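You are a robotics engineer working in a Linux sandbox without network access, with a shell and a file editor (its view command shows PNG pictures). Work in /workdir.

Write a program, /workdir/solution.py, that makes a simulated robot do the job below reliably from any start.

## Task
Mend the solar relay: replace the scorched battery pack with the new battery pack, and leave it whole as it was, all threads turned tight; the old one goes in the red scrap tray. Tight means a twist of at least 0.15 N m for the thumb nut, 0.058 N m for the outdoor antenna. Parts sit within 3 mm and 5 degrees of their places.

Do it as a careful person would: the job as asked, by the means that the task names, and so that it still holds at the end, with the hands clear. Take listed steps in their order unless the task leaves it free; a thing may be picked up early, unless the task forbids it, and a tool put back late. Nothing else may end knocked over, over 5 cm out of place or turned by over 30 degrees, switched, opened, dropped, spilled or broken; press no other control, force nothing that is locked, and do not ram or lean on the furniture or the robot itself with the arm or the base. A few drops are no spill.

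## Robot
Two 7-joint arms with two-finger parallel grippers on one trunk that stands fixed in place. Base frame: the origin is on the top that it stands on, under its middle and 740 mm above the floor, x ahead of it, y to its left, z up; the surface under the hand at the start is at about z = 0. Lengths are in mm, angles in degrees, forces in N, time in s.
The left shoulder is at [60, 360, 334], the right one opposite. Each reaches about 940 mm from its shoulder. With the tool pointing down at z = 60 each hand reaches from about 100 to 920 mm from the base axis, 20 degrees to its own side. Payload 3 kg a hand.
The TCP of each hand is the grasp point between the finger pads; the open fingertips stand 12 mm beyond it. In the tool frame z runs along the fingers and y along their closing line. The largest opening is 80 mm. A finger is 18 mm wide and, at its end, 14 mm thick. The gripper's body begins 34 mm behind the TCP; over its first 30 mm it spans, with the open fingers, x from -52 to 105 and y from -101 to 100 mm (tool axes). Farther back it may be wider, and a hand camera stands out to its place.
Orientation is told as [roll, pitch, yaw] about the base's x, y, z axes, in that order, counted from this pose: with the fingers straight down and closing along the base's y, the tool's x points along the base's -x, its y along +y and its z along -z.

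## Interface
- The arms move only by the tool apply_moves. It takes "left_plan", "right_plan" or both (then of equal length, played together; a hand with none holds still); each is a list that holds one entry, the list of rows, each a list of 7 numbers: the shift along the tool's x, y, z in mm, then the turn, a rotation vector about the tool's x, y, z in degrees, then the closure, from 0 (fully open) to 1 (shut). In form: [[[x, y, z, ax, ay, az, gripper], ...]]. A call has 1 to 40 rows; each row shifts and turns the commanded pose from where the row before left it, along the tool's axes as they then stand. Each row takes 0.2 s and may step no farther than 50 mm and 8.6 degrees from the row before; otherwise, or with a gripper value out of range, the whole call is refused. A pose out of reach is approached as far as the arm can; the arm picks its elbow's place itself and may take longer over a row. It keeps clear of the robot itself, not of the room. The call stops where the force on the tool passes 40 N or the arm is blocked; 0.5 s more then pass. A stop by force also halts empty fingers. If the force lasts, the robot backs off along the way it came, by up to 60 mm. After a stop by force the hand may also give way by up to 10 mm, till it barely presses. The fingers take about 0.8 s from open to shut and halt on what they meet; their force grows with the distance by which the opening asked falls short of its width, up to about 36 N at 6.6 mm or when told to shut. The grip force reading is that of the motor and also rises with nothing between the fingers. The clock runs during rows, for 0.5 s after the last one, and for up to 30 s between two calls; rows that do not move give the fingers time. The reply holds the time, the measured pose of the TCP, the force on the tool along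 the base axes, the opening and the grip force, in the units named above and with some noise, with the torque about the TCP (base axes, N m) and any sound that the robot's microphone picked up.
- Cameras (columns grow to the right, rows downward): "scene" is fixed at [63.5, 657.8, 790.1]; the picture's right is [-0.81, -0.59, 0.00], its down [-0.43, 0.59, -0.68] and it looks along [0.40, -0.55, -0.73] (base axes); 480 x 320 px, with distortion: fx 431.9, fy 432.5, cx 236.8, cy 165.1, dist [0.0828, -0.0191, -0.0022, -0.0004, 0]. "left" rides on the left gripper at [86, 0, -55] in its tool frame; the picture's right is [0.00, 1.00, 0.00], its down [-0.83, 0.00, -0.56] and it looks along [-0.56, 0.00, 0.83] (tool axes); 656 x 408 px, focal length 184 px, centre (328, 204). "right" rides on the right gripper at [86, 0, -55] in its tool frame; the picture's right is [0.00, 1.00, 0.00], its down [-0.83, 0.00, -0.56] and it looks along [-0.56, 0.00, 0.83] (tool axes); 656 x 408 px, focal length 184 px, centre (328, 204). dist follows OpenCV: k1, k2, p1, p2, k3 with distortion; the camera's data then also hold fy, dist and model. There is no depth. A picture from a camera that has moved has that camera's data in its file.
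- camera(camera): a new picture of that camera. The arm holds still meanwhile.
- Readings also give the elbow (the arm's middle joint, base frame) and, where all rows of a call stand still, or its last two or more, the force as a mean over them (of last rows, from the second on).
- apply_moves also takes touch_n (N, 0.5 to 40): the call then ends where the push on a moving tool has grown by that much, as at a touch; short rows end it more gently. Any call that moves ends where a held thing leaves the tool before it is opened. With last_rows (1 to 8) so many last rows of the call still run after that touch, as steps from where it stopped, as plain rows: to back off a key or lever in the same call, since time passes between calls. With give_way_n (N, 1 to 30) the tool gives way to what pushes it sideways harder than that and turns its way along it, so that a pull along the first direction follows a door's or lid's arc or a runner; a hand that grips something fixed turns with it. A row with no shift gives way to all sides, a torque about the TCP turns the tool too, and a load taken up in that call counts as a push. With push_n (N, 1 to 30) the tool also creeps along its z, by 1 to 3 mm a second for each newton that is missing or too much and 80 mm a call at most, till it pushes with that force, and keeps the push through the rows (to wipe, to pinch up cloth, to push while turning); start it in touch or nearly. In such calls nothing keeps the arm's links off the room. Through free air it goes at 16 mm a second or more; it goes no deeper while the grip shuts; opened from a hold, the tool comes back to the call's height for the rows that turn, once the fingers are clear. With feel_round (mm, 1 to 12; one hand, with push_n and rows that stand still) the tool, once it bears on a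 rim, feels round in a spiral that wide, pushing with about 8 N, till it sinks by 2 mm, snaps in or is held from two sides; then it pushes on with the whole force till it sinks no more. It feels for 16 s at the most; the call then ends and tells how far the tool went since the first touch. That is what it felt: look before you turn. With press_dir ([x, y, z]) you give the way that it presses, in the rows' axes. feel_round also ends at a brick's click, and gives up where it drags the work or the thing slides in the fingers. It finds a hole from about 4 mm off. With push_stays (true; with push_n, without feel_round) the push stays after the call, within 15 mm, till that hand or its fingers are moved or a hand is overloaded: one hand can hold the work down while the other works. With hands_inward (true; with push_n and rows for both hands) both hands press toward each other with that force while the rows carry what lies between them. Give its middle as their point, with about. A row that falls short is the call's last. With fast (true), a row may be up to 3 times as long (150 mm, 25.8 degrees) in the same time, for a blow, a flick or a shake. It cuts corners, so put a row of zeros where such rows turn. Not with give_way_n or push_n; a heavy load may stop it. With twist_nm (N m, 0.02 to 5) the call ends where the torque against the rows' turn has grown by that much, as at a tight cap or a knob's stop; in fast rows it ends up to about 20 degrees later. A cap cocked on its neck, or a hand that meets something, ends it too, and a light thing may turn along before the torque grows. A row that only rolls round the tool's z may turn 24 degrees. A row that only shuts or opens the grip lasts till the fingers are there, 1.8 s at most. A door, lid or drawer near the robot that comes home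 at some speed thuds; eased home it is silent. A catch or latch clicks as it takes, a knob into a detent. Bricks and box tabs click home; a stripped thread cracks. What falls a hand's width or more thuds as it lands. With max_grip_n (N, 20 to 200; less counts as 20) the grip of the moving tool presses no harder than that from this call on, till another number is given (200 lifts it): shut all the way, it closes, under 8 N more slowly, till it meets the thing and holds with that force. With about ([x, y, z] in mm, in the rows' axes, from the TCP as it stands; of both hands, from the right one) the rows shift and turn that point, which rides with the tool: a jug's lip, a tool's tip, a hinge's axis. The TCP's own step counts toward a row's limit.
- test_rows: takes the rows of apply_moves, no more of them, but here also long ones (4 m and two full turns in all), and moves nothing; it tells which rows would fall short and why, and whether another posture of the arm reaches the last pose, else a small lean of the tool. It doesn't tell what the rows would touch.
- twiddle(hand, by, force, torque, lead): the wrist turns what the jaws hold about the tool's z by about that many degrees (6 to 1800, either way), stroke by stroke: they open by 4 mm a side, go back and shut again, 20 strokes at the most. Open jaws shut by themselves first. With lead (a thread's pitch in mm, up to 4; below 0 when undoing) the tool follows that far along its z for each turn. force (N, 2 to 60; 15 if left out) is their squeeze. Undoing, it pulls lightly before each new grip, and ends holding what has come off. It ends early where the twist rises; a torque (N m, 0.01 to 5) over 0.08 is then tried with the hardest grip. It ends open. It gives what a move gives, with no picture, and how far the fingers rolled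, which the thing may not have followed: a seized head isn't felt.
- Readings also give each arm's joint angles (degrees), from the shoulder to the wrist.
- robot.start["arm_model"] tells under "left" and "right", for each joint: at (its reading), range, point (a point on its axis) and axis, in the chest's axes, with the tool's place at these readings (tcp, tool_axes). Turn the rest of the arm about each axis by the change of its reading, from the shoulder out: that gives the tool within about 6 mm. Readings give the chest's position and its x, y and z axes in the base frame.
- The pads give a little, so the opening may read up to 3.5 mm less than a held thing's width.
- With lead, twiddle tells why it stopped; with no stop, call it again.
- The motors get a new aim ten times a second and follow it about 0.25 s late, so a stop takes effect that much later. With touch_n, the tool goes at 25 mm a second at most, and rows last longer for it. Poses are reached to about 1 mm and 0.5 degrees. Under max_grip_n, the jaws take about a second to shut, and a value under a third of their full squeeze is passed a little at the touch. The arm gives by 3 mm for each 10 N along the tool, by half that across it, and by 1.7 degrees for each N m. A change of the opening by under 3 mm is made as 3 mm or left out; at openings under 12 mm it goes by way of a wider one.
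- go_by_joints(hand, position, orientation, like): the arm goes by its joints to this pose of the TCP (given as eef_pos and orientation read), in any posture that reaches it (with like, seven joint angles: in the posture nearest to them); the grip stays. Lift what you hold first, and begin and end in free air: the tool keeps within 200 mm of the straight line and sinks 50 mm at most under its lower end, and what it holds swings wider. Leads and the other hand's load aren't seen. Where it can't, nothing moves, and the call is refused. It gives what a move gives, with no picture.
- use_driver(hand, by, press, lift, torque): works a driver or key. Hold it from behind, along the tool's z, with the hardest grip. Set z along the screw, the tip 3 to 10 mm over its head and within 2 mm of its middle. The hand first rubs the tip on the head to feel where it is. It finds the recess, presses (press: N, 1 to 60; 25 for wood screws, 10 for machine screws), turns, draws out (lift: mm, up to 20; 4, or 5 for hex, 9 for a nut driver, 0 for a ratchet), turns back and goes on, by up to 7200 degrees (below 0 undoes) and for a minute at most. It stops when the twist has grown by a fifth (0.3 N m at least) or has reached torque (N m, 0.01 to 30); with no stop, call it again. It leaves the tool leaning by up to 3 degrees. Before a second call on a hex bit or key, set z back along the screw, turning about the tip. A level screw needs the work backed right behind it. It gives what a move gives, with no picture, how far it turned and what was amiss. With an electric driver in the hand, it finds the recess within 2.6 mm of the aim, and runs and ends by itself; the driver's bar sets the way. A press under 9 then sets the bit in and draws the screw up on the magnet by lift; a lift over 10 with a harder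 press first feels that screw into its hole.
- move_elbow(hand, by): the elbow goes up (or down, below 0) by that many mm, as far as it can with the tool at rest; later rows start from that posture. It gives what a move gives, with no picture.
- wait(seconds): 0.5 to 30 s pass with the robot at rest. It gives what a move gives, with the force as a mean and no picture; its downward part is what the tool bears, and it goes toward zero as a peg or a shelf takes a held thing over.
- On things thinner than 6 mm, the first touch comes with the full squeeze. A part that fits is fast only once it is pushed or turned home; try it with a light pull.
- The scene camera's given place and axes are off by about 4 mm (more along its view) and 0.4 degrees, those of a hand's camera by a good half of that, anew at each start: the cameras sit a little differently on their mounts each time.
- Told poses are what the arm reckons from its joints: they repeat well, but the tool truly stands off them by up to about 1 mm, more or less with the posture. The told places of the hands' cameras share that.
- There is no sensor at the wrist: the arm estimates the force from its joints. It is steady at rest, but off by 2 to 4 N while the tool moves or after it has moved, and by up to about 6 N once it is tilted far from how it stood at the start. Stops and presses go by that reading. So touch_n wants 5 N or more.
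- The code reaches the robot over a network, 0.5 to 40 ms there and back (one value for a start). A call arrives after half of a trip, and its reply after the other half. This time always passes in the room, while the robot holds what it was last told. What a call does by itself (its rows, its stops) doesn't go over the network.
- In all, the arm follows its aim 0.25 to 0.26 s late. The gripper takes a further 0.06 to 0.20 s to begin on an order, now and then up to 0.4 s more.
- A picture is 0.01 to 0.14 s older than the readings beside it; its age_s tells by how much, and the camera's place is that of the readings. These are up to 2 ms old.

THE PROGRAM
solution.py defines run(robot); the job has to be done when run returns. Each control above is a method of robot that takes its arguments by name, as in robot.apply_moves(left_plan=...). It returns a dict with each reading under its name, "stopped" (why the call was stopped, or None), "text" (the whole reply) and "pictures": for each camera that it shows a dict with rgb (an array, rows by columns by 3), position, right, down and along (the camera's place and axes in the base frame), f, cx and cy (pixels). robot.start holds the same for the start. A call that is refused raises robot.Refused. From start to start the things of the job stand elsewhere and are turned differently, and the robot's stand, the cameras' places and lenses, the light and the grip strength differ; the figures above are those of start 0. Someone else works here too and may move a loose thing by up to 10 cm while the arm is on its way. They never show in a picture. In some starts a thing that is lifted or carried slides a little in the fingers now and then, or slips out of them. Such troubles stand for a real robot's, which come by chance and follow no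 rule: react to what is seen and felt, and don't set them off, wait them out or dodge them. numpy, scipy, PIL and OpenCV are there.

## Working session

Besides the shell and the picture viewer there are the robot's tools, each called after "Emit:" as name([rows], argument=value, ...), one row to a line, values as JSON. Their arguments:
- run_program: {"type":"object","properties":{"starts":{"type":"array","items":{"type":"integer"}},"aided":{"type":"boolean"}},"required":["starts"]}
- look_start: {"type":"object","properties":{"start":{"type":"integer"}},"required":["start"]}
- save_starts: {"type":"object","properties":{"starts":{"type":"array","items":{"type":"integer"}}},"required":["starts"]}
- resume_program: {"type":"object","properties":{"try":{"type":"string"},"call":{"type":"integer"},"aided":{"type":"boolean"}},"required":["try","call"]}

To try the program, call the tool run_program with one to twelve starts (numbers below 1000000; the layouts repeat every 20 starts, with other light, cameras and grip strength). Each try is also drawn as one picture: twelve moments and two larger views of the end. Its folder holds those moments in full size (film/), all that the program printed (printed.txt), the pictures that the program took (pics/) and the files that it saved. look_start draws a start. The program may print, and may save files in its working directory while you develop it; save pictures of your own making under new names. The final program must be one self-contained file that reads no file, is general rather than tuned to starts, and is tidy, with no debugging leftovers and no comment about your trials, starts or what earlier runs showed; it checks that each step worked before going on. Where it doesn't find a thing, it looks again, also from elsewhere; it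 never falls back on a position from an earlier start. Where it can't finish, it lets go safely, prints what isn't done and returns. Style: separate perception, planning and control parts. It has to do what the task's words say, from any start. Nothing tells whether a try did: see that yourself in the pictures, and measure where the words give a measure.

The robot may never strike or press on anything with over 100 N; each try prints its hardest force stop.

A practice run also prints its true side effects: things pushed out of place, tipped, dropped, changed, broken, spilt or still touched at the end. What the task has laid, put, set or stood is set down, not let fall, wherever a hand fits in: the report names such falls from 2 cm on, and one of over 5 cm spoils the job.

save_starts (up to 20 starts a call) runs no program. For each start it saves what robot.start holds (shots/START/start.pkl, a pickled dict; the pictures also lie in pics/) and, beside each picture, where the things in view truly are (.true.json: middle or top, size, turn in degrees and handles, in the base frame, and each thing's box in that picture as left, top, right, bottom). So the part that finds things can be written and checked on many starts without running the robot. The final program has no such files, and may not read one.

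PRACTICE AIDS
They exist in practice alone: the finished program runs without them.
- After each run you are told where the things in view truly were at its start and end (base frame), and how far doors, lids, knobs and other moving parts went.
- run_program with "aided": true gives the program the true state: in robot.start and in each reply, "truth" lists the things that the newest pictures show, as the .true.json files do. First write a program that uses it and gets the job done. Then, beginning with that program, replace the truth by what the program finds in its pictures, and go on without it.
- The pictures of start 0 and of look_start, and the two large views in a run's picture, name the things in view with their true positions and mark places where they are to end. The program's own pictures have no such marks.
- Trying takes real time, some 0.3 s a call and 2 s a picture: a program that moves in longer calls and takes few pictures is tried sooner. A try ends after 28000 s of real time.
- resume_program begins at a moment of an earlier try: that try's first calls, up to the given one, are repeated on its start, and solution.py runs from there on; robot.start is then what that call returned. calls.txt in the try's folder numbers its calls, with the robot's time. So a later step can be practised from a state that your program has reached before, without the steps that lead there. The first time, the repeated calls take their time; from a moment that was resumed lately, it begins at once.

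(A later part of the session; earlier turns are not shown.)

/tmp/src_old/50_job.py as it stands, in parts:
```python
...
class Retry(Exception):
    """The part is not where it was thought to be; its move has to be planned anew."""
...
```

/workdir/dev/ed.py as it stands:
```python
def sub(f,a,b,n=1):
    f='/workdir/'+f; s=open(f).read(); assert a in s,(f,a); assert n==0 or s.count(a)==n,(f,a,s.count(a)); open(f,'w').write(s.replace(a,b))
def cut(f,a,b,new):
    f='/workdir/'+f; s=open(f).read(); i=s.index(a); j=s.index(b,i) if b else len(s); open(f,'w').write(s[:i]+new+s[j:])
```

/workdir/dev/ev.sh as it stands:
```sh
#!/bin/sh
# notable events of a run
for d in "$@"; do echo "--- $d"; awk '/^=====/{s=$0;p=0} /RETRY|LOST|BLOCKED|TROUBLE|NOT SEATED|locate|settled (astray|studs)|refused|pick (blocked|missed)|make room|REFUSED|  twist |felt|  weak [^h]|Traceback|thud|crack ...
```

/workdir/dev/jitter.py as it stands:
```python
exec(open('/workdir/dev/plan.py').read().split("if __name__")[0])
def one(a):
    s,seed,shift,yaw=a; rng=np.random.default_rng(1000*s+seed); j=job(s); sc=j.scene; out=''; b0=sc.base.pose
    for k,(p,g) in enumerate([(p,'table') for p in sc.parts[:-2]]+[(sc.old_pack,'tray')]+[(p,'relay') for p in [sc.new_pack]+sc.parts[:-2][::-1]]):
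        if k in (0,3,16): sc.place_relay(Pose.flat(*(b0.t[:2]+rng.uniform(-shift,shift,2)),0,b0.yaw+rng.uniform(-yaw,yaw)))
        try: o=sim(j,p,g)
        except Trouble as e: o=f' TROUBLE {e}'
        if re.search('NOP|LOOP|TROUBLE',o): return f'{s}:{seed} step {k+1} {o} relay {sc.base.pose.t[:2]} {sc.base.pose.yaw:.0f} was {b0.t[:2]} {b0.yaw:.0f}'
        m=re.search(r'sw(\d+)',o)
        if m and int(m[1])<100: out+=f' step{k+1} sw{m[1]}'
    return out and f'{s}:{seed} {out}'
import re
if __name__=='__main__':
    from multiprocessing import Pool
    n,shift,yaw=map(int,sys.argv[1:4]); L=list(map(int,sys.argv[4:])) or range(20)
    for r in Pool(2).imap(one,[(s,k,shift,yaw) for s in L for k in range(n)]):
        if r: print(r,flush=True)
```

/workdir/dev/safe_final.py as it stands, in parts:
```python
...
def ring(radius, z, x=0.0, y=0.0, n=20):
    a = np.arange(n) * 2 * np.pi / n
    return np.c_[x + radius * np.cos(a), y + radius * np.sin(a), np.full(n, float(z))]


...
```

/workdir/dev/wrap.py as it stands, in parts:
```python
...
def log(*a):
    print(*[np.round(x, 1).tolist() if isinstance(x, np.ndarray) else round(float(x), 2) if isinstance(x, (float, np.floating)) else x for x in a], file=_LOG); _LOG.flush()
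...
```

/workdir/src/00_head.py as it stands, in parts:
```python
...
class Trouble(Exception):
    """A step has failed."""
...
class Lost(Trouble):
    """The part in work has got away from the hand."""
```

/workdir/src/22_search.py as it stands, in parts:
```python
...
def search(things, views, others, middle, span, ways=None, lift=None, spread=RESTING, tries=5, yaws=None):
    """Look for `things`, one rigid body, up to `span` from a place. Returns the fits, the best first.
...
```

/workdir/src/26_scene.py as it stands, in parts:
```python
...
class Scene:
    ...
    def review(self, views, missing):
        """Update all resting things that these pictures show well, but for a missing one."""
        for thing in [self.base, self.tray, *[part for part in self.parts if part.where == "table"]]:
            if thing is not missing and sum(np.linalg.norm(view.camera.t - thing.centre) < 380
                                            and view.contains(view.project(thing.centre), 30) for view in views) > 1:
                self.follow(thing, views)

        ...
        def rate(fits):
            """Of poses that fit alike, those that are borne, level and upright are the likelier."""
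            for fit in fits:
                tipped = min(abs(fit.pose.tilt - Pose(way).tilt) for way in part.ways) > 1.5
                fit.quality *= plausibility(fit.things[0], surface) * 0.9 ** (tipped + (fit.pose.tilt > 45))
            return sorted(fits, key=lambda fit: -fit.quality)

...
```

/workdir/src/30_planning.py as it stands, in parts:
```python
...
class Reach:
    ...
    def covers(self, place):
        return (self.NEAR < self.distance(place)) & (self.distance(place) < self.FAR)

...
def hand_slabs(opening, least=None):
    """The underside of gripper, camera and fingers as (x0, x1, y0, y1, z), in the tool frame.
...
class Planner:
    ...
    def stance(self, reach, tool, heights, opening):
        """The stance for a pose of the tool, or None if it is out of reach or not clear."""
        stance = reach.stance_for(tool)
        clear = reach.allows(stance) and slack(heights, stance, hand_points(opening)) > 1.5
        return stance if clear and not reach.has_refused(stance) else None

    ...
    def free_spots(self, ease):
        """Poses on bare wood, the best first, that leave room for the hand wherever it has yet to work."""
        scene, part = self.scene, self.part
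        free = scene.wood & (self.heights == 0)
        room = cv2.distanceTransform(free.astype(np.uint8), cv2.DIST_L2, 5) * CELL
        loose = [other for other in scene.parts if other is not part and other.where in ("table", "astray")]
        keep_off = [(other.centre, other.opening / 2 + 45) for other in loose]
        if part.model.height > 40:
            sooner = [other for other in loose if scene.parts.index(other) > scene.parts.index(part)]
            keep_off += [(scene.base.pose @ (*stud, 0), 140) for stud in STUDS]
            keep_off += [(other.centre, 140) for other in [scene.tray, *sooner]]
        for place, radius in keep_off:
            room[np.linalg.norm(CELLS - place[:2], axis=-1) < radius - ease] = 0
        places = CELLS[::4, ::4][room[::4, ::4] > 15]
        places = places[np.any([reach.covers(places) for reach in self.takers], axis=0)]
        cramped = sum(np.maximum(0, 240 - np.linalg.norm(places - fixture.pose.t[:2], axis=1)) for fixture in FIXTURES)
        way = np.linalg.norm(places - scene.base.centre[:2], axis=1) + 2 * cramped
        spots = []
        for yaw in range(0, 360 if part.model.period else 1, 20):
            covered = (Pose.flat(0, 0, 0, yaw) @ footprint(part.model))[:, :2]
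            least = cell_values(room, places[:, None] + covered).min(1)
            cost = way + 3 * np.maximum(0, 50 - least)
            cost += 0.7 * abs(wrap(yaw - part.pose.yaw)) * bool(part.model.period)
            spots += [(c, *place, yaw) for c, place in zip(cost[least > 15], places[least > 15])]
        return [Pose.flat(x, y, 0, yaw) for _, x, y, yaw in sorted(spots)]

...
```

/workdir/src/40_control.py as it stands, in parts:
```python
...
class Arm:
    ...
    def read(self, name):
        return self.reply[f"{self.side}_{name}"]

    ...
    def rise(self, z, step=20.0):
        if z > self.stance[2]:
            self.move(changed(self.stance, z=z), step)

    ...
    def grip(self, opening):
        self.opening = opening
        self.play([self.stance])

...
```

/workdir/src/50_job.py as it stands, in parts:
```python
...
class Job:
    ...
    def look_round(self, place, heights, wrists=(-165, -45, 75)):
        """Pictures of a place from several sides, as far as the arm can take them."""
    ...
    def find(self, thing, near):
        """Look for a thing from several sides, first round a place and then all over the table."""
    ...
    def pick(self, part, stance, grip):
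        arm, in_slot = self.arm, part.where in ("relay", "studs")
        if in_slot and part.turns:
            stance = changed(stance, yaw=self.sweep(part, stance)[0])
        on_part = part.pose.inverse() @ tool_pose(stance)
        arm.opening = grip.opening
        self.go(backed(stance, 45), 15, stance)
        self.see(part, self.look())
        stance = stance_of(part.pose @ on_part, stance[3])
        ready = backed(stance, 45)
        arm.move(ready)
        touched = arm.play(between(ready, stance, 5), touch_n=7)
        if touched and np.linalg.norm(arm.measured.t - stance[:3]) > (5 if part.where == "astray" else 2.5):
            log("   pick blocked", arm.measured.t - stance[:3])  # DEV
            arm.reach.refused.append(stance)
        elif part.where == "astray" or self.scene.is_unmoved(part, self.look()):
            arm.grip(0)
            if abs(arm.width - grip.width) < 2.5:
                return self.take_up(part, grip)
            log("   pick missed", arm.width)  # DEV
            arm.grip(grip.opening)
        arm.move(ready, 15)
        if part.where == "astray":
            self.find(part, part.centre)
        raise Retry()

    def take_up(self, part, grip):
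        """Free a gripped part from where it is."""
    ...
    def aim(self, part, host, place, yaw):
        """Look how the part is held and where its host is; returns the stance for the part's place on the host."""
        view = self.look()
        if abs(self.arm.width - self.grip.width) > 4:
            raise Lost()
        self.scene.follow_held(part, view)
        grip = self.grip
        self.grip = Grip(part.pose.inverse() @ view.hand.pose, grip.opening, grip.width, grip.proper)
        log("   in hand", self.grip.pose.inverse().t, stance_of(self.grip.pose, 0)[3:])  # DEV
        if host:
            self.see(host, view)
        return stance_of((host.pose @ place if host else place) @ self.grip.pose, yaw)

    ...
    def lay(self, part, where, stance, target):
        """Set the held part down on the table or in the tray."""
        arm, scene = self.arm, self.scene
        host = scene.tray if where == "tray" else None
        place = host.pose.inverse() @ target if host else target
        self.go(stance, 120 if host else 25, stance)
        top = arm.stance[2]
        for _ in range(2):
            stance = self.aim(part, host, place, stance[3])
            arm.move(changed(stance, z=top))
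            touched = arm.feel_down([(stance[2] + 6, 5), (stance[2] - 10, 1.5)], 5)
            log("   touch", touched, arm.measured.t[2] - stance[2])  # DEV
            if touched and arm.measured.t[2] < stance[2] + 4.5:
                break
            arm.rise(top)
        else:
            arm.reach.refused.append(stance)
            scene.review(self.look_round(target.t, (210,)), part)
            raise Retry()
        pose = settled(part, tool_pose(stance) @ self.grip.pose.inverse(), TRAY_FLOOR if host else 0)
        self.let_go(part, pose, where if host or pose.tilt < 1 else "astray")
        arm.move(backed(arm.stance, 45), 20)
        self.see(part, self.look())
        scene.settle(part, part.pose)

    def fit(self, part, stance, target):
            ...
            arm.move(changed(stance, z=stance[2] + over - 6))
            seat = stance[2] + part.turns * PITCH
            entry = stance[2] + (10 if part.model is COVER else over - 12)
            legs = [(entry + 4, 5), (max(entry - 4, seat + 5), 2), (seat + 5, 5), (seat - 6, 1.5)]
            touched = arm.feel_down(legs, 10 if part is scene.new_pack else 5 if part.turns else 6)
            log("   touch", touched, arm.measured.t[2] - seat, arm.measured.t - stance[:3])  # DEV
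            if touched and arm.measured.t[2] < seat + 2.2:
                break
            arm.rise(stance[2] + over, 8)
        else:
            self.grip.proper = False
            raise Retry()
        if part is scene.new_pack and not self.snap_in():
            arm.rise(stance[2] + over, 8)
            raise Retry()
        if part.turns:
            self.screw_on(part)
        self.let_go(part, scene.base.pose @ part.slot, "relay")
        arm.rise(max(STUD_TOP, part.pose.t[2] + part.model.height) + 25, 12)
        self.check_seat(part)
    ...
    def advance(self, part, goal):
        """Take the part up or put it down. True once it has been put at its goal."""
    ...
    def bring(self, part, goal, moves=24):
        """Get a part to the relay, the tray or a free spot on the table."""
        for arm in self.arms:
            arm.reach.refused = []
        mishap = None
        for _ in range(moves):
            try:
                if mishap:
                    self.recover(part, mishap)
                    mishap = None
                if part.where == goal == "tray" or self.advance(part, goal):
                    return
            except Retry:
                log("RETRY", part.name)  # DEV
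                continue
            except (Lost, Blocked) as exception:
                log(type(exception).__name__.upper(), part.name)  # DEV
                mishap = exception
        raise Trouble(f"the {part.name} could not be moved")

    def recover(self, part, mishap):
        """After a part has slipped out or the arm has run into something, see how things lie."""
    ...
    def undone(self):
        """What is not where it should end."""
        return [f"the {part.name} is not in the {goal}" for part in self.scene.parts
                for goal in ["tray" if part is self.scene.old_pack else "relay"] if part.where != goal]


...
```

```bash
cd /workdir; cat > /tmp/e.py <<'E'
exec(open('/workdir/dev/ed.py').read())
sub('src/30_planning.py','''        places = places[np.any([reach.covers(places) for reach in self.takers], axis=0)]
''','''        in_front = places[:, 0] > self.main.shoulder[0]
        places = places[in_front & np.any([reach.covers(places) for reach in self.takers], axis=0)]
''')
E
python3 /tmp/e.py; time python3 dev/jitter.py 2 10 6; awk 'length>120{print FILENAME": "FNR": "$0}' src/*.py | grep -v "# DEV"; cat src/00_head.py; cat build.sh
```

```text
3:1  step1 sw98
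src/26_scene.py: 188:         fits = rate(search([part], views, others, middle, span, ways, on_surface, tries=round(4 + 90 / part.model.radius)))
src/30_planning.py: 131:     return not any(((z < low + margin) & (x0 - margin < x) & (x < x1 + margin) & (y0 - margin < y) & (y < y1 + margin)).any()
src/30_planning.py: 188:     steps = [np.r_[shift, yaw, 0, 0] for radius in (0, 10, 25) for shift in ring(radius, 0, n=8) for yaw in (0, -15, 15)]
"""Mend the solar relay: open it, swap the battery pack and close it again.

The program has five parts:
  geometry    rigid poses and solid models of the things on the table
  perception  finds those models in the pictures of the hand cameras
  planning    chooses arms, grips, carrying heights and places to lay parts
  control     turns goals into rows for one arm
  job         the steps of the repair, each checked before the next
Lengths are in mm, angles in degrees, forces in N.
"""
import contextlib
import functools
import itertools
import math

import cv2
import numpy as np
from scipy.spatial import ConvexHull
from scipy.spatial.transform import Rotation


class Trouble(Exception):
    """A step has failed."""


class Retry(Trouble):
    """Something is not as it was thought to be; the move has to be planned anew."""


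class Blocked(Trouble):
    """The arm was stopped on a way that should have been free."""


class Lost(Trouble):
    """The part in work has got away from the hand."""


#!/bin/sh
# ./build.sh dev | final
cd /workdir
if [ "$1" = final ]; then cat src/*.py | grep -v '# DEV$' > solution.py; else cat src/*.py dev/wrap.py > solution.py; fi
python3 -m py_compile solution.py && wc -l solution.py
real	1m30.328s
user	2m53.347s
sys	0m1.445s
```

```bash
cd /workdir; cat > /tmp/e.py <<'E'
exec(open('/workdir/dev/ed.py').read())
sub('src/26_scene.py','''        fits = rate(search([part], views, others, middle, span, ways, on_surface, tries=round(4 + 90 / part.model.radius)))
''','''        tries = round(4 + 90 / part.model.radius)
        fits = rate(search([part], views, others, middle, span, ways, on_surface, tries=tries))
''')
sub('src/30_planning.py','''    return not any(((z < low + margin) & (x0 - margin < x) & (x < x1 + margin) & (y0 - margin < y) & (y < y1 + margin)).any()
                   for x0, x1, y0, y1, low in hand_slabs(opening)[::-1])
''','''    slabs = np.array(hand_slabs(opening)[::-1]) + margin * np.array([-1, 1, -1, 1, 1])
    return not any(((z < low) & (x0 < x) & (x < x1) & (y0 < y) & (y < y1)).any() for x0, x1, y0, y1, low in slabs)
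''')
sub('src/30_planning.py','''    steps = [np.r_[shift, yaw, 0, 0] for radius in (0, 10, 25) for shift in ring(radius, 0, n=8) for yaw in (0, -15, 15)]
''','''    steps = [np.r_[shift, yaw, 0, 0] for radius in (0, 10, 25) for shift in ring(radius, 0, n=8)
             for yaw in (0, -15, 15)]
''')
sub('src/50_job.py','''            self.find(part, part.centre)
        raise Retry()

    def take_up''','''            self.find(part, part.centre)
        raise Retry(f"the {part.name} was not gripped")

    def take_up''')
sub('src/50_job.py','raise Lost()','raise Lost(f"the {part.name} is no longer between the jaws")')
sub('src/50_job.py','''            scene.review(self.look_round(target.t, (210,)), part)
            raise Retry()''','''            scene.review(self.look_round(target.t, (210,)), part)
            raise Retry(f"the {part.name} does not come down where it should")''')
sub('src/50_job.py','''            self.grip.proper = False
            raise Retry()''','''            self.grip.proper = False
            raise Retry(f"the {part.name} does not go into its slot")''')
sub('src/50_job.py','''            arm.rise(stance[2] + over, 8)
            raise Retry()''','''            arm.rise(stance[2] + over, 8)
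            raise Retry(f"the {part.name} does not snap in")''')
sub('src/50_job.py','''        self.find(part, part.centre)
        raise Retry()

    def centre_on''','''        self.find(part, part.centre)
        raise Retry(f"the {part.name} is not seated")

    def centre_on''')
sub('src/50_job.py','''        mishap = None
        for _ in range(moves):
            try:
                if mishap:
                    self.recover(part, mishap)
                    mishap = None
                if part.where == goal == "tray" or self.advance(part, goal):
                    return
            except Retry:
                log("RETRY", part.name)  # DEV
                continue
            except (Lost, Blocked) as exception:
                log(type(exception).__name__.upper(), part.name)  # DEV
                mishap = exception
        raise Trouble(f"the {part.name} could not be moved")
''','''        mishap, setback = None, "it took too many moves"
        for _ in range(moves):
            try:
                if mishap:
                    self.recover(part, mishap)
                    mishap = None
                if part.where == goal == "tray" or self.advance(part, goal):
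                    return
            except Retry as exception:
                log("RETRY", exception)  # DEV
                setback = exception
            except (Lost, Blocked) as exception:
                log(type(exception).__name__.upper(), part.name, exception)  # DEV
                mishap = setback = exception
        raise Trouble(f"the {part.name} could not be brought to the {goal} ({setback})")
''')
sub('src/50_job.py','''        return [f"the {part.name} is not in the {goal}" for part in self.scene.parts
                for goal in ["tray" if part is self.scene.old_pack else "relay"] if part.where != goal]
''','''        return [f"the {part.name} is not {'in the tray' if goal == 'tray' else 'known to be fitted'}"
                for part in self.scene.parts
                for goal in ["tray" if part is self.scene.old_pack else "relay"] if part.where != goal]
''')
E
python3 /tmp/e.py; grep -n "Retry()\|Lost()" src/*.py; ./build.sh dev
```

```text
2314 solution.py
```

Emit:
run_program(starts=[2100,2101,2102,2103,2104,2105,2106,2107,2108,2109])

```text
start 2100: the program ran to its end; ended at 915 s after 571 calls; force stops 0; side effects: none; picture: runs/049_start2100/film.png
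truly, at the start (base frame, mm): relay base middle [373.0, 83.0, 38.0], turned -167.0 degrees; solar cover middle [373.0, 83.0, 47.0], turned -167.0 degrees; new battery pack middle [346.0, 285.0, 10.0], turned -117.0 degrees; thumb nut middle [416.0, 93.0, 75.0], turned -167.0 degrees; thumb nut middle [330.0, 73.0, 75.0], turned -167.0 degrees; outdoor antenna middle [447.0, 74.0, 115.0], turned -167.0 degrees; red scrap tray top [397.0, -251.0, 4.0], turned -86.0 degrees; leaflet middle [614.0, 206.0, 133.0], turned -82.0 degrees; red scrap tray middle [397.0, -251.0, 12.0], turned -86.0 degrees
truly, at the end (base frame, mm): relay base middle [368.0, 79.0, 38.0], turned -165.0 degrees; solar cover middle [368.0, 79.0, 47.0], turned -165.0 degrees; new battery pack middle [368.0, 79.0, 20.0], turned -164.0 degrees; thumb nut middle [411.0, 91.0, 75.0], turned 122.0 degrees; thumb nut middle [326.0, 67.0, 75.0], turned 121.0 degrees; outdoor antenna middle [443.0, 72.0, 115.0], turned 52.0 degrees; scorched battery pack middle [398.0, -248.0, 14.0], turned -86.0 degrees; red scrap tray top [397.0, -251.0, 4.0], turned -86.0 degrees; brown postal box lid flap middle [303.0, -870.0, 2.0], turned to 0.0 degrees (shut 90.0, open 0.0)
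truly, parts that move: brown postal box lid flap turns from 90 (shut) to 0 (open) degrees: 0 at the start, 0 to 0 on the way, 0 at the end
The relay is mended.

start 2101: the program ran to its end; ended at 916 s after 578 calls; force stops 0; side effects: none; picture: runs/049_start2101/film.png
truly, at the start (base frame, mm): relay base middle [227.0, 111.0, 38.0], turned -117.0 degrees; solar cover middle [227.0, 111.0, 47.0], turned -117.0 degrees; new battery pack middle [385.0, 22.0, 10.0], turned -90.0 degrees; thumb nut middle [247.0, 150.0, 75.0], turned -117.0 degrees; thumb nut middle [207.0, 71.0, 75.0], turned -117.0 degrees; outdoor antenna middle [282.0, 161.0, 115.0], turned -117.0 degrees; red scrap tray top [351.0, -181.0, 4.0], turned -125.0 degrees; leaflet middle [623.0, 146.0, 133.0], turned -81.0 degrees; red scrap tray middle [351.0, -181.0, 12.0], turned -125.0 degrees
truly, at the end (base frame, mm): relay base middle [225.0, 112.0, 38.0], turned -115.0 degrees; solar cover middle [224.0, 112.0, 47.0], turned -115.0 degrees; new battery pack middle [225.0, 112.0, 20.0], turned -115.0 degrees; thumb nut middle [243.0, 152.0, 75.0], turned -149.0 degrees; thumb nut middle [206.0, 72.0, 75.0], turned -177.0 degrees; outdoor antenna middle [278.0, 164.0, 115.0], turned 18.0 degrees; scorched battery pack middle [352.0, -180.0, 14.0], turned -125.0 degrees; red scrap tray top [351.0, -181.0, 4.0], turned -125.0 degrees; brown postal box lid flap middle [303.0, -870.0, 2.0], turned to 0.0 degrees (shut 90.0, open 0.0)
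truly, parts that move: brown postal box lid flap turns from 90 (shut) to 0 (open) degrees: 0 at the start, 0 to 0 on the way, 0 at the end
The relay is mended.

start 2102: the program ran to its end; ended at 922 s after 556 calls; force stops 0; side effects: none; picture: runs/049_start2102/film.png
truly, at the start (base frame, mm): relay base middle [278.0, 56.0, 38.0], turned -132.0 degrees; solar cover middle [278.0, 56.0, 47.0], turned -132.0 degrees; new battery pack middle [282.0, 228.0, 10.0], turned 177.0 degrees; thumb nut middle [308.0, 89.0, 75.0], turned -132.0 degrees; thumb nut middle [249.0, 24.0, 75.0], turned -132.0 degrees; outdoor antenna middle [345.0, 91.0, 115.0], turned -132.0 degrees; red scrap tray top [293.0, -167.0, 4.0], turned 145.0 degrees; leaflet middle [567.0, -148.0, 133.0], turned -77.0 degrees; red scrap tray middle [293.0, -167.0, 12.0], turned 145.0 degrees
truly, at the end (base frame, mm): relay base middle [280.0, 57.0, 38.0], turned -129.0 degrees; solar cover middle [280.0, 58.0, 47.0], turned -129.0 degrees; outdoor antenna middle [344.0, 96.0, 115.0], turned 73.0 degrees
The relay is mended.

start 2103: the program ran to its end; ended at 990 s after 638 calls; force stops 0; side effects: none; picture: runs/049_start2103/film.png
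truly, at the start (base frame, mm): relay base middle [186.0, 128.0, 38.0], turned -72.0 degrees; solar cover middle [186.0, 128.0, 47.0], turned -72.0 degrees; new battery pack middle [329.0, 118.0, 10.0], turned -13.0 degrees; thumb nut middle [173.0, 170.0, 75.0], turned -72.0 degrees; thumb nut middle [199.0, 86.0, 75.0], turned -72.0 degrees; outdoor antenna middle [189.0, 202.0, 115.0], turned -72.0 degrees; red scrap tray top [320.0, -94.0, 4.0], turned -58.0 degrees; leaflet middle [576.0, 55.0, 133.0], turned -91.0 degrees; red scrap tray middle [320.0, -94.0, 12.0], turned -58.0 degrees
truly, at the end (base frame, mm): relay base middle [184.0, 129.0, 38.0], turned -74.0 degrees; solar cover middle [184.0, 130.0, 47.0], turned -74.0 degrees; new battery pack middle [184.0, 129.0, 20.0], turned -74.0 degrees; thumb nut middle [172.0, 172.0, 75.0], turned -151.0 degrees; thumb nut middle [197.0, 87.0, 75.0], turned -141.0 degrees; outdoor antenna middle [190.0, 204.0, 115.0], turned 172.0 degrees; scorched battery pack middle [319.0, -93.0, 14.0], turned -58.0 degrees; red scrap tray top [320.0, -94.0, 4.0], turned -58.0 degrees
The relay is mended.

start 2104: the program ran to its end; ended at 942 s after 613 calls; force stops 0; side effects: none; picture: runs/049_start2104/film.png
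truly, at the start (base frame, mm): relay base middle [176.0, 68.0, 38.0], turned -122.0 degrees; solar cover middle [176.0, 68.0, 47.0], turned -122.0 degrees; new battery pack middle [321.0, 172.0, 10.0], turned -113.0 degrees; thumb nut middle [200.0, 105.0, 75.0], turned -122.0 degrees; thumb nut middle [153.0, 31.0, 75.0], turned -122.0 degrees; outdoor antenna middle [235.0, 114.0, 115.0], turned -122.0 degrees; red scrap tray top [511.0, -96.0, 4.0], turned -84.0 degrees; leaflet middle [620.0, 232.0, 133.0], turned -90.0 degrees; red scrap tray middle [511.0, -96.0, 12.0], turned -84.0 degrees
truly, at the end (base frame, mm): relay base middle [180.0, 68.0, 38.0], turned -121.0 degrees; solar cover middle [180.0, 68.0, 47.0], turned -121.0 degrees; new battery pack middle [180.0, 68.0, 20.0], turned -121.0 degrees; thumb nut middle [203.0, 106.0, 75.0], turned 150.0 degrees; thumb nut middle [157.0, 31.0, 75.0], turned 176.0 degrees; outdoor antenna middle [238.0, 115.0, 115.0], turned 100.0 degrees; red scrap tray top [511.0, -96.0, 4.0], turned -84.0 degrees; brown postal box lid flap middle [303.0, -870.0, 2.0], turned to 0.0 degrees (shut 90.0, open 0.0)
truly, parts that move: brown postal box lid flap turns from 90 (shut) to 0 (open) degrees: 0 at the start, 0 to 0 on the way, 0 at the end
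The relay is mended.

start 2105: the program ran to its end; ended at 944 s after 573 calls; force stops 0; side effects: none; picture: runs/049_start2105/film.png
truly, at the start (base frame, mm): relay base middle [333.0, 184.0, 38.0], turned -135.0 degrees; solar cover middle [333.0, 184.0, 47.0], turned -135.0 degrees; new battery pack middle [520.0, 317.0, 10.0], turned 76.0 degrees; thumb nut middle [364.0, 215.0, 75.0], turned -135.0 degrees; thumb nut middle [302.0, 153.0, 75.0], turned -135.0 degrees; outdoor antenna middle [401.0, 215.0, 115.0], turned -135.0 degrees; red scrap tray top [332.0, -108.0, 4.0], turned -65.0 degrees; leaflet middle [629.0, -72.0, 133.0], turned -96.0 degrees; red scrap tray middle [332.0, -108.0, 12.0], turned -65.0 degrees
truly, at the end (base frame, mm): relay base middle [335.0, 183.0, 38.0], turned -134.0 degrees; short sleeve middle [365.0, 215.0, 41.0], turned 162.0 degrees; solar cover middle [334.0, 183.0, 47.0], turned -134.0 degrees; new battery pack middle [335.0, 183.0, 20.0], turned -134.0 degrees; thumb nut middle [365.0, 214.0, 75.0], turned 136.0 degrees; thumb nut middle [304.0, 151.0, 75.0], turned 146.0 degrees; outdoor antenna middle [402.0, 215.0, 115.0], turned 87.0 degrees; scorched battery pack middle [332.0, -108.0, 14.0], turned -65.0 degrees; red scrap tray top [332.0, -108.0, 4.0], turned -65.0 degrees
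The relay is mended.

start 2106: the program ran to its end; ended at 924 s after 573 calls; force stops 0; side effects: none; picture: runs/049_start2106/film.png
truly, at the start (base frame, mm): relay base middle [336.0, 65.0, 38.0], turned -119.0 degrees; solar cover middle [336.0, 65.0, 47.0], turned -119.0 degrees; new battery pack middle [445.0, 211.0, 10.0], turned -9.0 degrees; thumb nut middle [357.0, 103.0, 75.0], turned -119.0 degrees; thumb nut middle [314.0, 26.0, 75.0], turned -119.0 degrees; outdoor antenna middle [392.0, 113.0, 115.0], turned -119.0 degrees; red scrap tray top [367.0, -178.0, 4.0], turned -38.0 degrees; leaflet middle [598.0, -187.0, 133.0], turned -86.0 degrees; red scrap tray middle [367.0, -178.0, 12.0], turned -38.0 degrees
truly, at the end (base frame, mm): relay base middle [336.0, 65.0, 38.0], turned -119.0 degrees; solar cover middle [335.0, 65.0, 47.0], turned -119.0 degrees; new battery pack middle [336.0, 65.0, 20.0], turned -119.0 degrees; thumb nut middle [357.0, 103.0, 75.0], turned 164.0 degrees; thumb nut middle [314.0, 26.0, 75.0], turned 151.0 degrees; outdoor antenna middle [393.0, 113.0, 115.0], turned 106.0 degrees; scorched battery pack middle [366.0, -177.0, 14.0], turned -38.0 degrees; red scrap tray top [367.0, -178.0, 4.0], turned -38.0 degrees
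The relay is mended.

start 2107: the program ran to its end; ended at 423 s after 291 calls; force stops 0; side effects: none; picture: runs/049_start2107/film.png
truly, at the start (base frame, mm): relay base middle [262.0, -135.0, 38.0], turned -112.0 degrees; solar cover middle [262.0, -135.0, 47.0], turned -112.0 degrees; new battery pack middle [338.0, 163.0, 10.0], turned 31.0 degrees; thumb nut middle [279.0, -94.0, 75.0], turned -112.0 degrees; thumb nut middle [246.0, -176.0, 75.0], turned -112.0 degrees; outdoor antenna middle [312.0, -80.0, 115.0], turned -112.0 degrees; red scrap tray top [227.0, -377.0, 4.0], turned -103.0 degrees; leaflet middle [559.0, -13.0, 133.0], turned -90.0 degrees; red scrap tray middle [227.0, -377.0, 12.0], turned -103.0 degrees
truly, at the end (base frame, mm): relay base middle [263.0, -134.0, 38.0], turned -112.0 degrees; battery clamp middle [172.0, 36.0, 8.0], turned -160.0 degrees; short sleeve middle [252.0, 4.0, 7.0], turned -105.0 degrees; short sleeve middle [396.0, -28.0, 7.0], turned -13.0 degrees; radio board middle [380.0, 84.0, 6.0], turned 0.0 degrees; solar cover middle [380.0, 436.0, 37.0], turned -100.0 degrees; new battery pack middle [338.0, 163.0, 10.0], turned 31.0 degrees; thumb nut middle [316.0, 20.0, 8.0], turned 161.0 degrees; thumb nut middle [348.0, -268.0, 8.0], turned 4.0 degrees; outdoor antenna middle [379.0, -189.0, 48.0], turned 73.0 degrees; scorched battery pack middle [268.0, 100.0, 10.0], turned -120.0 degrees
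Not done: there is no place for the old pack; the antenna is not known to be fitted; the thumb nut is not known to be fitted; the thumb nut is not known to be fitted; the cover is not known to be fitted; the board is not known to be fitted; the sleeve is not known to be fitted; the sleeve is not known to be fitted; the clamp is not known to be fitted; the old pack is not in the tray; the new pack is not known to be fitted

start 2108: the program ran to its end; ended at 999 s after 674 calls; force stops 0; side effects: none; picture: runs/049_start2108/film.png
truly, at the start (base frame, mm): relay base middle [386.0, 166.0, 38.0], turned -85.0 degrees; solar cover middle [386.0, 166.0, 47.0], turned -85.0 degrees; new battery pack middle [303.0, 365.0, 10.0], turned 140.0 degrees; thumb nut middle [382.0, 210.0, 75.0], turned -85.0 degrees; thumb nut middle [389.0, 122.0, 75.0], turned -85.0 degrees; outdoor antenna middle [406.0, 238.0, 115.0], turned -85.0 degrees; red scrap tray top [362.0, -110.0, 4.0], turned -106.0 degrees; leaflet middle [597.0, 183.0, 133.0], turned -80.0 degrees; red scrap tray middle [362.0, -110.0, 12.0], turned -106.0 degrees
truly, at the end (base frame, mm): relay base middle [385.0, 164.0, 38.0], turned -84.0 degrees; solar cover middle [385.0, 164.0, 47.0], turned -84.0 degrees; new battery pack middle [385.0, 164.0, 20.0], turned -84.0 degrees; thumb nut middle [380.0, 208.0, 75.0], turned -151.0 degrees; thumb nut middle [389.0, 120.0, 75.0], turned -175.0 degrees; outdoor antenna middle [404.0, 236.0, 115.0], turned 144.0 degrees; scorched battery pack middle [362.0, -109.0, 14.0], turned -106.0 degrees; red scrap tray top [362.0, -110.0, 4.0], turned -106.0 degrees
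The relay is mended.

start 2109: the program ran to its end; ended at 967 s after 577 calls; force stops 0; side effects: none; picture: runs/049_start2109/film.png
truly, at the start (base frame, mm): relay base middle [209.0, -123.0, 38.0], turned -123.0 degrees; solar cover middle [209.0, -123.0, 47.0], turned -123.0 degrees; thumb nut middle [233.0, -86.0, 75.0], turned -123.0 degrees; thumb nut middle [185.0, -160.0, 75.0], turned -123.0 degrees; outdoor antenna middle [269.0, -78.0, 115.0], turned -123.0 degrees; red scrap tray top [378.0, -341.0, 4.0], turned -84.0 degrees; leaflet middle [588.0, 48.0, 133.0], turned -90.0 degrees; red scrap tray middle [378.0, -341.0, 12.0], turned -84.0 degrees
truly, at the end (base frame, mm): relay base middle [210.0, -118.0, 38.0], turned -125.0 degrees; solar cover middle [210.0, -118.0, 47.0], turned -125.0 degrees; thumb nut middle [235.0, -82.0, 75.0], turned 151.0 degrees; thumb nut middle [185.0, -154.0, 75.0], turned 156.0 degrees; outdoor antenna middle [271.0, -75.0, 115.0], turned 114.0 degrees; scorched battery pack middle [376.0, -323.0, 14.0], turned -84.0 degrees; red scrap tray top [378.0, -341.0, 4.0], turned -84.0 degrees
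The relay is mended.
```

```bash
cd /workdir; dev/ev.sh runs/049_* | grep -v "twist\|^=====.*relay call"; awk '/^===== 9 /,0' runs/049_start2107/log.txt | grep -v gap | cut -c1-260
```

```text
--- runs/049_start2100
--- runs/049_start2101
===== 9 old pack tray call 247 t 378
  weak old pack 0.49
  weak clamp 0.0
RETRY the clamp has been moved
  weak clamp 0.02
RETRY the clamp has been moved
--- runs/049_start2102
--- runs/049_start2103
===== 4 cover table call 194 t 306
LOST cover a part has slipped out
  weak relay 0.03
   locate cover q 0.87 e 0.94 n 150 moved [-0.5, -0.2, -71.3] -0.3 tilt 0.1
  settled studs [182.5, 128.1, 10.6] 0.13
   locate cover q 0.83 e 0.88 n 150 moved [0.2, 0.0, 0.2] -0.1 tilt 0.1
  settled studs [182.7, 128.1, 10.8] 0.08
--- runs/049_start2104
===== 9 old pack tray call 250 t 379
  weak old pack 0.39
  weak clamp 0.0
RETRY the clamp has been moved
  weak clamp 0.0
RETRY the clamp has been moved
--- runs/049_start2105
--- runs/049_start2106
===== 9 old pack tray call 248 t 384
  weak old pack 0.47
RETRY the sleeve was not gripped
--- runs/049_start2107
===== 9 old pack tray call 253 t 394
   way refused
RETRY the arm finds no way
   way refused
RETRY the arm finds no way
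TROUBLE there is no place for the old pack
== make room old pack
--- runs/049_start2108
   way refused
RETRY the arm finds no way
   way refused
RETRY the arm finds no way
RETRY the sleeve was not gripped
--- runs/049_start2109
===== 9 old pack tray call 253 t 394
  plan pick relay True [262.8, -134.3, 33.4, -112.0, -0.0, 0.0] 0 37.4
#254 test 
#255 ap l 397.4 263.2 -134.3 77.8 | 0.3 0.0 -112.0 F -0.7 -0.7 0.7 T -0.01 w 54.1 J -13 -52
#256 pic 46
   follow relay q 0.86 e 0.91 n 100 moved [0.3, 0.1, 0.0] -0.1 tilt 0.0
#257 ap l 398.4 263.2 -134.2 77.9 | 0.3 0.0 -112.0 F -0.6 -0.8 0.7 T 0.01 w 54.1 J -13 -52
#258 ap l 400.7 263.1 -133.9 33.8 | 0.3 0.0 -112.0 F -0.8 -0.1 0.5 T 0.2 w 54.1 J -11 -55 touch=7
#259 pic 47
   follow relay q 0.82 e 0.87 n 100 moved [-0.1, 0.1, 0.0] -0.1 tilt 0.0
#260 ap l 402.5 263.2 -133.7 33.6 | 0.3 -0.1 -112.0 F -0.4 -0.03 1.17 T 0.19 w 37.4 J -11 -55
#261 ap l 404.6 262.6 -134.1 111.0 | 0.2 0.0 -112.0 F -0.6 -0.4 -0.7 T 0.0 w 37.4 J -15 -51 heard: pop
  plan put tray [231.6, -374.5, 34.9, -163.6, -0.0, -14.0] 14.0
#262 test left hand would fall short: row 10 (row 10: the arm would meet the other arm; short by 40.0 mm and 7.0 degrees; another posture of the arm reaches the last pose)
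#263 test left hand would fall short: row 15 (row 15: the arm would meet the other arm; short by 30.0 mm and 1.0 degrees; another posture of the arm reaches the last pose)
#264 test left hand would fall short: row 15 (row 15: the arm would meet the other arm; short by 31.0 mm and 1.0 degrees; another posture of the arm reaches the last pose)
#265 test left hand would fall short: row 21 (row 21: the arm would meet the other arm; short by 42.0 mm and 0.0 degrees; another posture of the arm reaches the last pose)
   way refused
#266 test 
#267 ap l 406.1 249.9 -102.2 199.4 | -0.2 0.0 -112.9 F -1.1 -0.3 -0.6 T 0.06 w 37.4 J -16 -46
#268 test left hand would fall short: row 9, 10 (row 9: the arm would meet the other arm; short by 10.0 mm and 1.0 degrees; another posture of the arm reaches the last pose)
#269 test left hand would fall short: row 15 (row 15: the arm would meet the other arm; short by 40.0 mm and 1.0 degrees; another posture of the arm reaches the last pose)
#270 test left hand would fall short: row 15, 16 (row 15: the arm would meet the other arm; short by 10.0 mm and 0.0 degrees; another posture of the arm reaches the last pose)
#271 test left hand would fall short: row 18, 19 (row 18: the arm would meet the other arm; short by 11.0 mm and 0.0 degrees; another posture of the arm reaches the last pose)
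RETRY the arm finds no way
  plan put tray [235.4, -353.7, 34.9, -133.6, -0.0, -14.0] 14.0
#272 test left hand would fall short: row 8 (row 8: the arm would meet the other arm; short by 10.0 mm and 1.0 degrees; another posture of the arm reaches the last pose)
#273 test left hand would fall short: row 13 (row 13: the arm would meet the other arm; short by 10.0 mm and 0.0 degrees; another posture of the arm reaches the last pose)
#274 test left hand would fall short: row 13 (row 13: the arm would meet the other arm; short by 10.0 mm and 0.0 degrees; another posture of the arm reaches the last pose)
#275 test left hand would fall short: row 17 (row 17: the arm would meet the other arm; short by 9.0 mm and 0.0 degrees; another posture of the arm reaches the last pose)
   way refused
#276 test 
#277 ap l 407.2 249.7 -102.5 200.4 | -0.2 -0.1 -112.9 F -1.0 -0.5 -0.8 T 0.11 w 37.4 J -16 -46
#278 test left hand would fall short: row 8 (row 8: the arm would meet the other arm; short by 10.0 mm and 1.0 degrees; another posture of the arm reaches the last pose)
#279 test left hand would fall short: row 13 (row 13: the arm would meet the other arm; short by 10.0 mm and 0.0 degrees; another posture of the arm reaches the last pose)
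#280 test left hand would fall short: row 13 (row 13: the arm would meet the other arm; short by 10.0 mm and 0.0 degrees; another posture of the arm reaches the last pose)
#281 test left hand would fall short: row 17 (row 17: the arm would meet the other arm; short by 9.0 mm and 0.0 degrees; another posture of the arm reaches the last pose)
RETRY the arm finds no way
TROUBLE there is no place for the old pack
== make room old pack
  plan put table [268.0, 100.0, 23.4, -120.0, -0.0, 0.0] 0.0
#282 test 
#283 ap l 410.6 267.8 99.9 48.7 | 0.0 -0.1 -120.1 F -0.2 0.0 -0.6 T 0.06 w 37.4 J -11 -85
#284 pic 48
  weak held old pack 0.48 0.61
   held old pack q 0.48 e 0.61 n 100 moved [-0.3, -0.2, -0.1] 0.1 tilt 0.6
   in hand [-0.4, -0.2, 23.5] [-0.2, 0.4, -0.5]
#285 ap l 411.6 269.1 99.6 48.4 | -0.4 -0.4 -120.1 F -0.8 -0.9 0.3 T 0.28 w 37.4 J -10 -86
#286 ap l 414.1 268.6 100.3 23.8 | -0.3 -0.3 -120.1 F -0.8 -0.5 1.5 T 0.17 w 37.4 J 0 -91 touch=5 stopped in row 10 (left hand): TOUCH
   touch True 0.26
#287 ap l 415.6 268.6 100.2 23.7 | -0.3 -0.3 -120.1 F -0.64 -0.62 0.48 T 0.16 w 45.4 J 0 -91
#288 ap l 416.9 269.0 100.1 68.9 | -0.3 -0.3 -120.1 F -0.6 -0.4 -0.6 T 0.0 w 45.4 J -19 -78
#289 pic 49
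   follow old pack q 0.57 e 0.71 n 100 moved [-0.2, 0.1, 0.0] -1.2 tilt 0.0
  settled table [267.8, 100.1, 0.0] 0.0
#290 test 
#291 ap l 423.3 280.1 670.5 380.1 | -0.1 0.2 50.1 F 0.0 0.1 0.9 T 0.02 w 45.4 J -36 16
```

```bash
cd /workdir; cat src/24_table.py | sed -n 30,80p; cat dev/resume.py; for r in runs/044_start1107 runs/0*_start{7,207,247,407,2047,227}; do [ -f $r/log.txt ] && (echo $r; awk '/^===== 9 /,/^===== 10/' $r/log.txt | grep "plan\|test .*short" | cut -c1-170); done; ls runs/049_start2107/film
```

```text
    raster = np.max([tops(fixture) for fixture in FIXTURES], axis=0)
    sides = np.flatnonzero(wood.sum(0) > 25)
    raster[:, :sides[0]] = raster[:, sides[-1]:] = 320
    raster[np.flatnonzero(wood.sum(1) > 20)[-1] - 3:] = 2000
    return raster


def height_map(things, around):
    """Raster of how high anything stands over the table, a little oversize."""
    raster = np.max([around, *[grown(tops(thing), 4) if thing.model is LEAFLET else tops(thing)
                               for thing in things]], axis=0)
    return grown(raster + np.float32(3) * (raster > 0), 4)


def plausibility(thing, surface):
    """How likely a thing lies as it does on a raster of heights: it is neither sunk in nor left to fall."""
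    points = thing.pose @ thing.model.skin
    sunk = (points[:, 2] < cell_values(-grown(-surface, 4), points) - 3).mean()
    feet = points[points[:, 2] < cell_values(grown(surface, 4), points) + 2.5] - thing.centre
    borne = len(feet) > 0 and (feet @ ring(1, 0).T).max(0).min() > -2
    return (1 if borne else 0.75) * (1 - sunk) ** 2


def bare_wood(views):
    """Raster of the table top: true where some picture shows bare wood."""
    points = np.dstack([CELLS, np.zeros(CELLS.shape[:2])])
    seen = [look_up(view, cv2.blur(view.fit[WOOD], (3, 3)) * usable_pixels(view, [], HAND), points) for view in views]
    wood = (np.max(seen, axis=0) > 0.5).astype(np.uint8)
    return cv2.morphologyEx(wood, cv2.MORPH_OPEN, np.ones((3, 3), np.uint8)) > 0


def find_leaflet(wood, views):
    """The standing leaflet hides a strip of wood, with bare wood before it and at both ends."""
    along = np.linspace(-200, 200, 21)
    hidden = np.array([(x, y, 0) for x in along for y in (-90, -70, -40)])
    before = np.array([(x, -103, 0) for x in along])
    beside = np.array([(x, y, 0) for x in (-220, 220) for y in (-100, -90, -75)])
    places = CELLS[110:230:2, 50:300:2].reshape(-1, 2)
    best, pose = 0.0, None
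    for yaw in range(-130, -49, 2):
        share = [cell_values(wood, places[:, None] + (Pose.flat(0, 0, 0, yaw) @ points)[:, :2]).mean(1)
                 for points in (hidden, before, beside)]
        score = (1 - share[0]) ** 2 * share[1] * (0.2 + 0.8 * share[2])
        if score.max() > best:
            best, pose = score.max(), Pose.flat(*places[score.argmax()], 0, yaw)
    if best < 0.35:
        return None
    return fit_pose([Thing("leaflet", LEAFLET, pose)], views, reaches=(12, 8, 5, 3)).things[0]


import sys,pickle,subprocess
r=pickle.load(open(f'{sys.argv[1]}/step{sys.argv[2]}.pkl','rb'))
subprocess.run(['./build.sh','dev']); s=open('solution.py').read().replace('RESUME = None',f'RESUME = {r!r}'); open('solution.py','w').write(s); print('call',r[1])
runs/044_start1107
  plan pick relay True [262.7, -133.6, 33.4, -111.9, -0.0, 0.0] 0 37.4
  plan put tray [231.9, -374.1, 34.9, -163.1, -0.0, -14.0] 14.0
runs/021_start7
runs/023_start7
runs/024_start7
runs/026_start7
runs/030_start7
runs/031_start7
  plan pick relay True [261.5, -134.2, 33.4, -111.7, -0.0, 0.0] 0 37.4
  plan put tray [230.1, -377.3, 35.8, -193.3, -0.0, -16.0] 16.0
#265 test left hand would fall short: row 11, 12 (row 11: the arm would meet the other arm; short by 11.0 mm and 4.0 degrees; no clear posture reaches the last pose from 
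#266 test left hand would fall short: row 19 (row 19: the arm would meet the other arm; short by 40.0 mm and 1.0 degrees; no clear posture reaches the last pose from here
#267 test left hand would fall short: row 20 (row 20: the arm would meet the other arm; short by 42.0 mm and 1.0 degrees; no clear posture reaches the last pose from here
#268 test left hand would fall short: row 26, 27 (row 26: the arm would meet the other arm; short by 11.0 mm and 0.0 degrees; no clear posture reaches the last pose from 
#271 test left hand would fall short: row 10, 11 (row 10: the arm would meet the other arm; short by 9.0 mm and 2.0 degrees; no clear posture reaches the last pose from h
#272 test left hand would fall short: row 19, 20 (row 19: the arm would meet the other arm; short by 11.0 mm and 0.0 degrees; no clear posture reaches the last pose from 
#273 test left hand would fall short: row 20, 21 (row 20: the arm would meet the other arm; short by 11.0 mm and 0.0 degrees; no clear posture reaches the last pose from 
#274 test left hand would fall short: row 24, 25 (row 24: the arm would meet the other arm; short by 21.0 mm and 0.0 degrees; no clear posture reaches the last pose from 
runs/033_start207
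  plan pick relay True [263.5, -133.5, 33.4, -111.0, -0.0, 0.0] 0 37.4
  plan put tray [233.3, -357.1, 34.9, -163.6, -0.0, -14.0] 14.0
#271 test left hand would fall short: row 7, 8, 9 (row 7: the arm would meet the other arm; short by 33.0 mm and 8.0 degrees; another posture of the arm reaches the last 
#272 test left hand would fall short: row 11, 12, 13, 14 (row 11: the arm would meet the other arm; short by 28.0 mm and 1.0 degrees; another posture of the arm reaches t
#273 test left hand would fall short: row 12, 13, 14, 15 (row 12: the arm would meet the other arm; short by 34.0 mm and 1.0 degrees; another posture of the arm reaches t
#274 test left hand would fall short: row 18, 19, 20, 21, 22 (row 18: the arm would meet the other arm; short by 20.0 mm and 0.0 degrees; another posture of the arm reach
#277 test left hand would fall short: row 7, 8, 9, 10 (row 7: the arm would meet the other arm; short by 12.0 mm and 1.0 degrees; another posture of the arm reaches the l
#278 test left hand would fall short: row 12, 13, 14, 15 (row 12: the arm would meet the other arm; short by 33.0 mm and 1.0 degrees; another posture of the arm reaches t
#279 test left hand would fall short: row 13, 14, 15, 16, 17 (row 13: the arm would meet the other arm; short by 8.0 mm and 0.0 degrees; another posture of the arm reache
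#280 test left hand would fall short: row 16, 17, 18, 19, 20 (row 16: the arm would meet the other arm; short by 19.0 mm and 0.0 degrees; another posture of the arm reach
  plan put tray [223.9, -396.0, 34.9, -163.6, -0.0, -14.0] 14.0
#281 test left hand would fall short: row 7, 8, 9, 10, 11 (row 7: the arm would meet the other arm; short by 17.0 mm and 2.0 degrees; no clear posture reaches the last po
#282 test left hand would fall short: row 13, 14, 15, 16, 17 (row 13: the arm would meet the other arm; short by 31.0 mm and 1.0 degrees; no clear posture reaches the las
#283 test left hand would fall short: row 13, 14, 15, 16, 17, 18 (row 13: the arm would meet the other arm; short by 19.0 mm and 0.0 degrees; no clear posture reaches the
#284 test left hand would fall short: row 16, 17, 18, 19, 20 (row 16: the arm would meet the other arm; short by 33.0 mm and 0.0 degrees; no clear posture reaches the las
#287 test left hand would fall short: row 7, 8, 9, 10, 11 (row 7: the arm would meet the other arm; short by 17.0 mm and 2.0 degrees; no clear posture reaches the last po
#288 test left hand would fall short: row 13, 14, 15, 16, 17 (row 13: the arm would meet the other arm; short by 31.0 mm and 1.0 degrees; no clear posture reaches the las
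#289 test left hand would fall short: row 13, 14, 15, 16, 17, 18 (row 13: the arm would meet the other arm; short by 19.0 mm and 0.0 degrees; no clear posture reaches the
#290 test left hand would fall short: row 16, 17, 18, 19, 20 (row 16: the arm would meet the other arm; short by 33.0 mm and 0.0 degrees; no clear posture reaches the las
  plan put table [380.0, 68.0, 23.4, -40.0, -0.0, 0.0] 0.0
runs/035_start207
  plan pick relay True [263.2, -133.8, 33.4, -111.5, -0.0, 0.0] 0 37.4
  plan put tray [234.2, -357.1, 34.9, -163.3, -0.0, -14.0] 14.0
  plan pick astray True [227.0, -350.4, 39.0, -161.6, -1.9, -16.7] 0 37.4
  plan put tray [226.0, -351.1, 39.1, -133.1, -0.0, -24.0] 24.0
runs/037_start247
  plan pick relay True [262.5, -133.3, 33.4, -111.4, -0.0, 0.0] 0 37.4
  plan pick table True [139.2, -125.1, 17.3, -120.1, -0.0, 0.0] 0 13.0
  plan put table [140.0, -108.0, 17.3, -120.0, -0.0, 0.0] 0.0
  plan pick table True [139.4, -109.0, 17.3, -120.0, -0.0, 0.0] 0 13.0
  plan put table [140.0, -108.0, 17.3, -120.0, -0.0, 0.0] 0.0
  plan pick table True [140.0, -109.0, 17.3, -119.8, -0.0, 0.0] 0 13.0
  plan put table [140.0, -108.0, 17.3, -120.0, -0.0, 0.0] 0.0
  plan pick table True [140.2, -109.2, 17.3, -119.8, -0.0, 0.0] 0 13.0
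  plan put table [140.0, -108.0, 17.3, -120.0, -0.0, 0.0] 0.0
  plan pick table True [139.2, -109.0, 17.3, -120.2, -0.0, 0.0] 0 13.0
  plan put table [140.0, -108.0, 17.3, -120.0, -0.0, 0.0] 0.0
  plan pick table True [139.8, -109.3, 17.3, -120.2, -0.0, 0.0] 0 13.0
  plan put table [140.0, -108.0, 17.3, -120.0, -0.0, 0.0] 0.0
  plan pick table True [139.8, -109.4, 17.3, -119.8, -0.0, 0.0] 0 13.0
  plan put table [140.0, -108.0, 17.3, -120.0, -0.0, 0.0] 0.0
  plan pick table True [139.9, -109.2, 17.3, -120.2, -0.0, 0.0] 0 13.0
  plan put table [140.0, -108.0, 17.3, -120.0, -0.0, 0.0] 0.0
  plan pick table True [139.6, -109.1, 17.3, -120.2, -0.0, 0.0] 0 13.0
  plan put table [140.0, -108.0, 17.3, -120.0, -0.0, 0.0] 0.0
  plan pick table True [139.8, -108.6, 17.3, -120.2, -0.0, 0.0] 0 13.0
  plan put table [140.0, -108.0, 17.3, -120.0, -0.0, 0.0] 0.0
  plan pick table True [140.2, -107.9, 17.3, -120.1, -0.0, 0.0] 0 13.0
  plan put table [140.0, -108.0, 17.3, -120.0, -0.0, 0.0] 0.0
  plan pick table True [139.7, -108.6, 17.3, -119.9, -0.0, 0.0] 0 13.0
  plan put table [140.0, -108.0, 17.3, -120.0, -0.0, 0.0] 0.0
  plan pick table True [139.9, -109.1, 17.3, -120.1, -0.0, 0.0] 0 13.0
  plan put table [140.0, -108.0, 17.3, -120.0, -0.0, 0.0] 0.0
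  plan pick table True [139.7, -108.6, 17.3, -120.0, -0.0, 0.0] 0 13.0
  plan put table [140.0, -108.0, 17.3, -120.0, -0.0, 0.0] 0.0
  plan pick table True [139.9, -109.2, 17.3, -120.1, -0.0, 0.0] 0 13.0
  plan put table [140.0, -108.0, 17.3, -120.0, -0.0, 0.0] 0.0
  plan pick table True [139.4, -109.1, 17.3, -120.2, -0.0, 0.0] 0 13.0
  plan put table [140.0, -108.0, 17.3, -120.0, -0.0, 0.0] 0.0
  plan pick table True [140.2, -109.3, 17.3, -120.2, -0.0, 0.0] 0 13.0
  plan put table [140.0, -108.0, 17.3, -120.0, -0.0, 0.0] 0.0
  plan pick table True [140.0, -109.3, 17.3, -120.1, -0.0, 0.0] 0 13.0
  plan put table [140.0, -108.0, 17.3, -120.0, -0.0, 0.0] 0.0
  plan pick table True [139.7, -108.8, 17.3, -120.0, -0.0, 0.0] 0 13.0
  plan put table [140.0, -108.0, 17.3, -120.0, -0.0, 0.0] 0.0
  plan pick table True [139.3, -109.3, 17.3, -120.1, -0.0, 0.0] 0 13.0
  plan put table [140.0, -108.0, 17.3, -120.0, -0.0, 0.0] 0.0
  plan pick table True [139.8, -108.9, 17.3, -119.8, -0.0, 0.0] 0 13.0
  plan put table [140.0, -108.0, 17.3, -120.0, -0.0, 0.0] 0.0
  plan pick table True [139.8, -109.0, 17.3, -120.1, -0.0, 0.0] 0 13.0
  plan put table [140.0, -108.0, 17.3, -120.0, -0.0, 0.0] 0.0
  plan pick table True [139.6, -108.7, 17.3, -119.9, -0.0, 0.0] 0 13.0
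  plan put table [140.0, -108.0, 17.3, -120.0, -0.0, 0.0] 0.0
runs/039_start407
runs/042_start407
00_0s.png
01_33s.png
02_57s.png
03_81s.png
04_106s.png
05_126s.png
06_159s.png
07_190s.png
08_236s.png
09_295s.png
10_349s.png
11_423s.png
```

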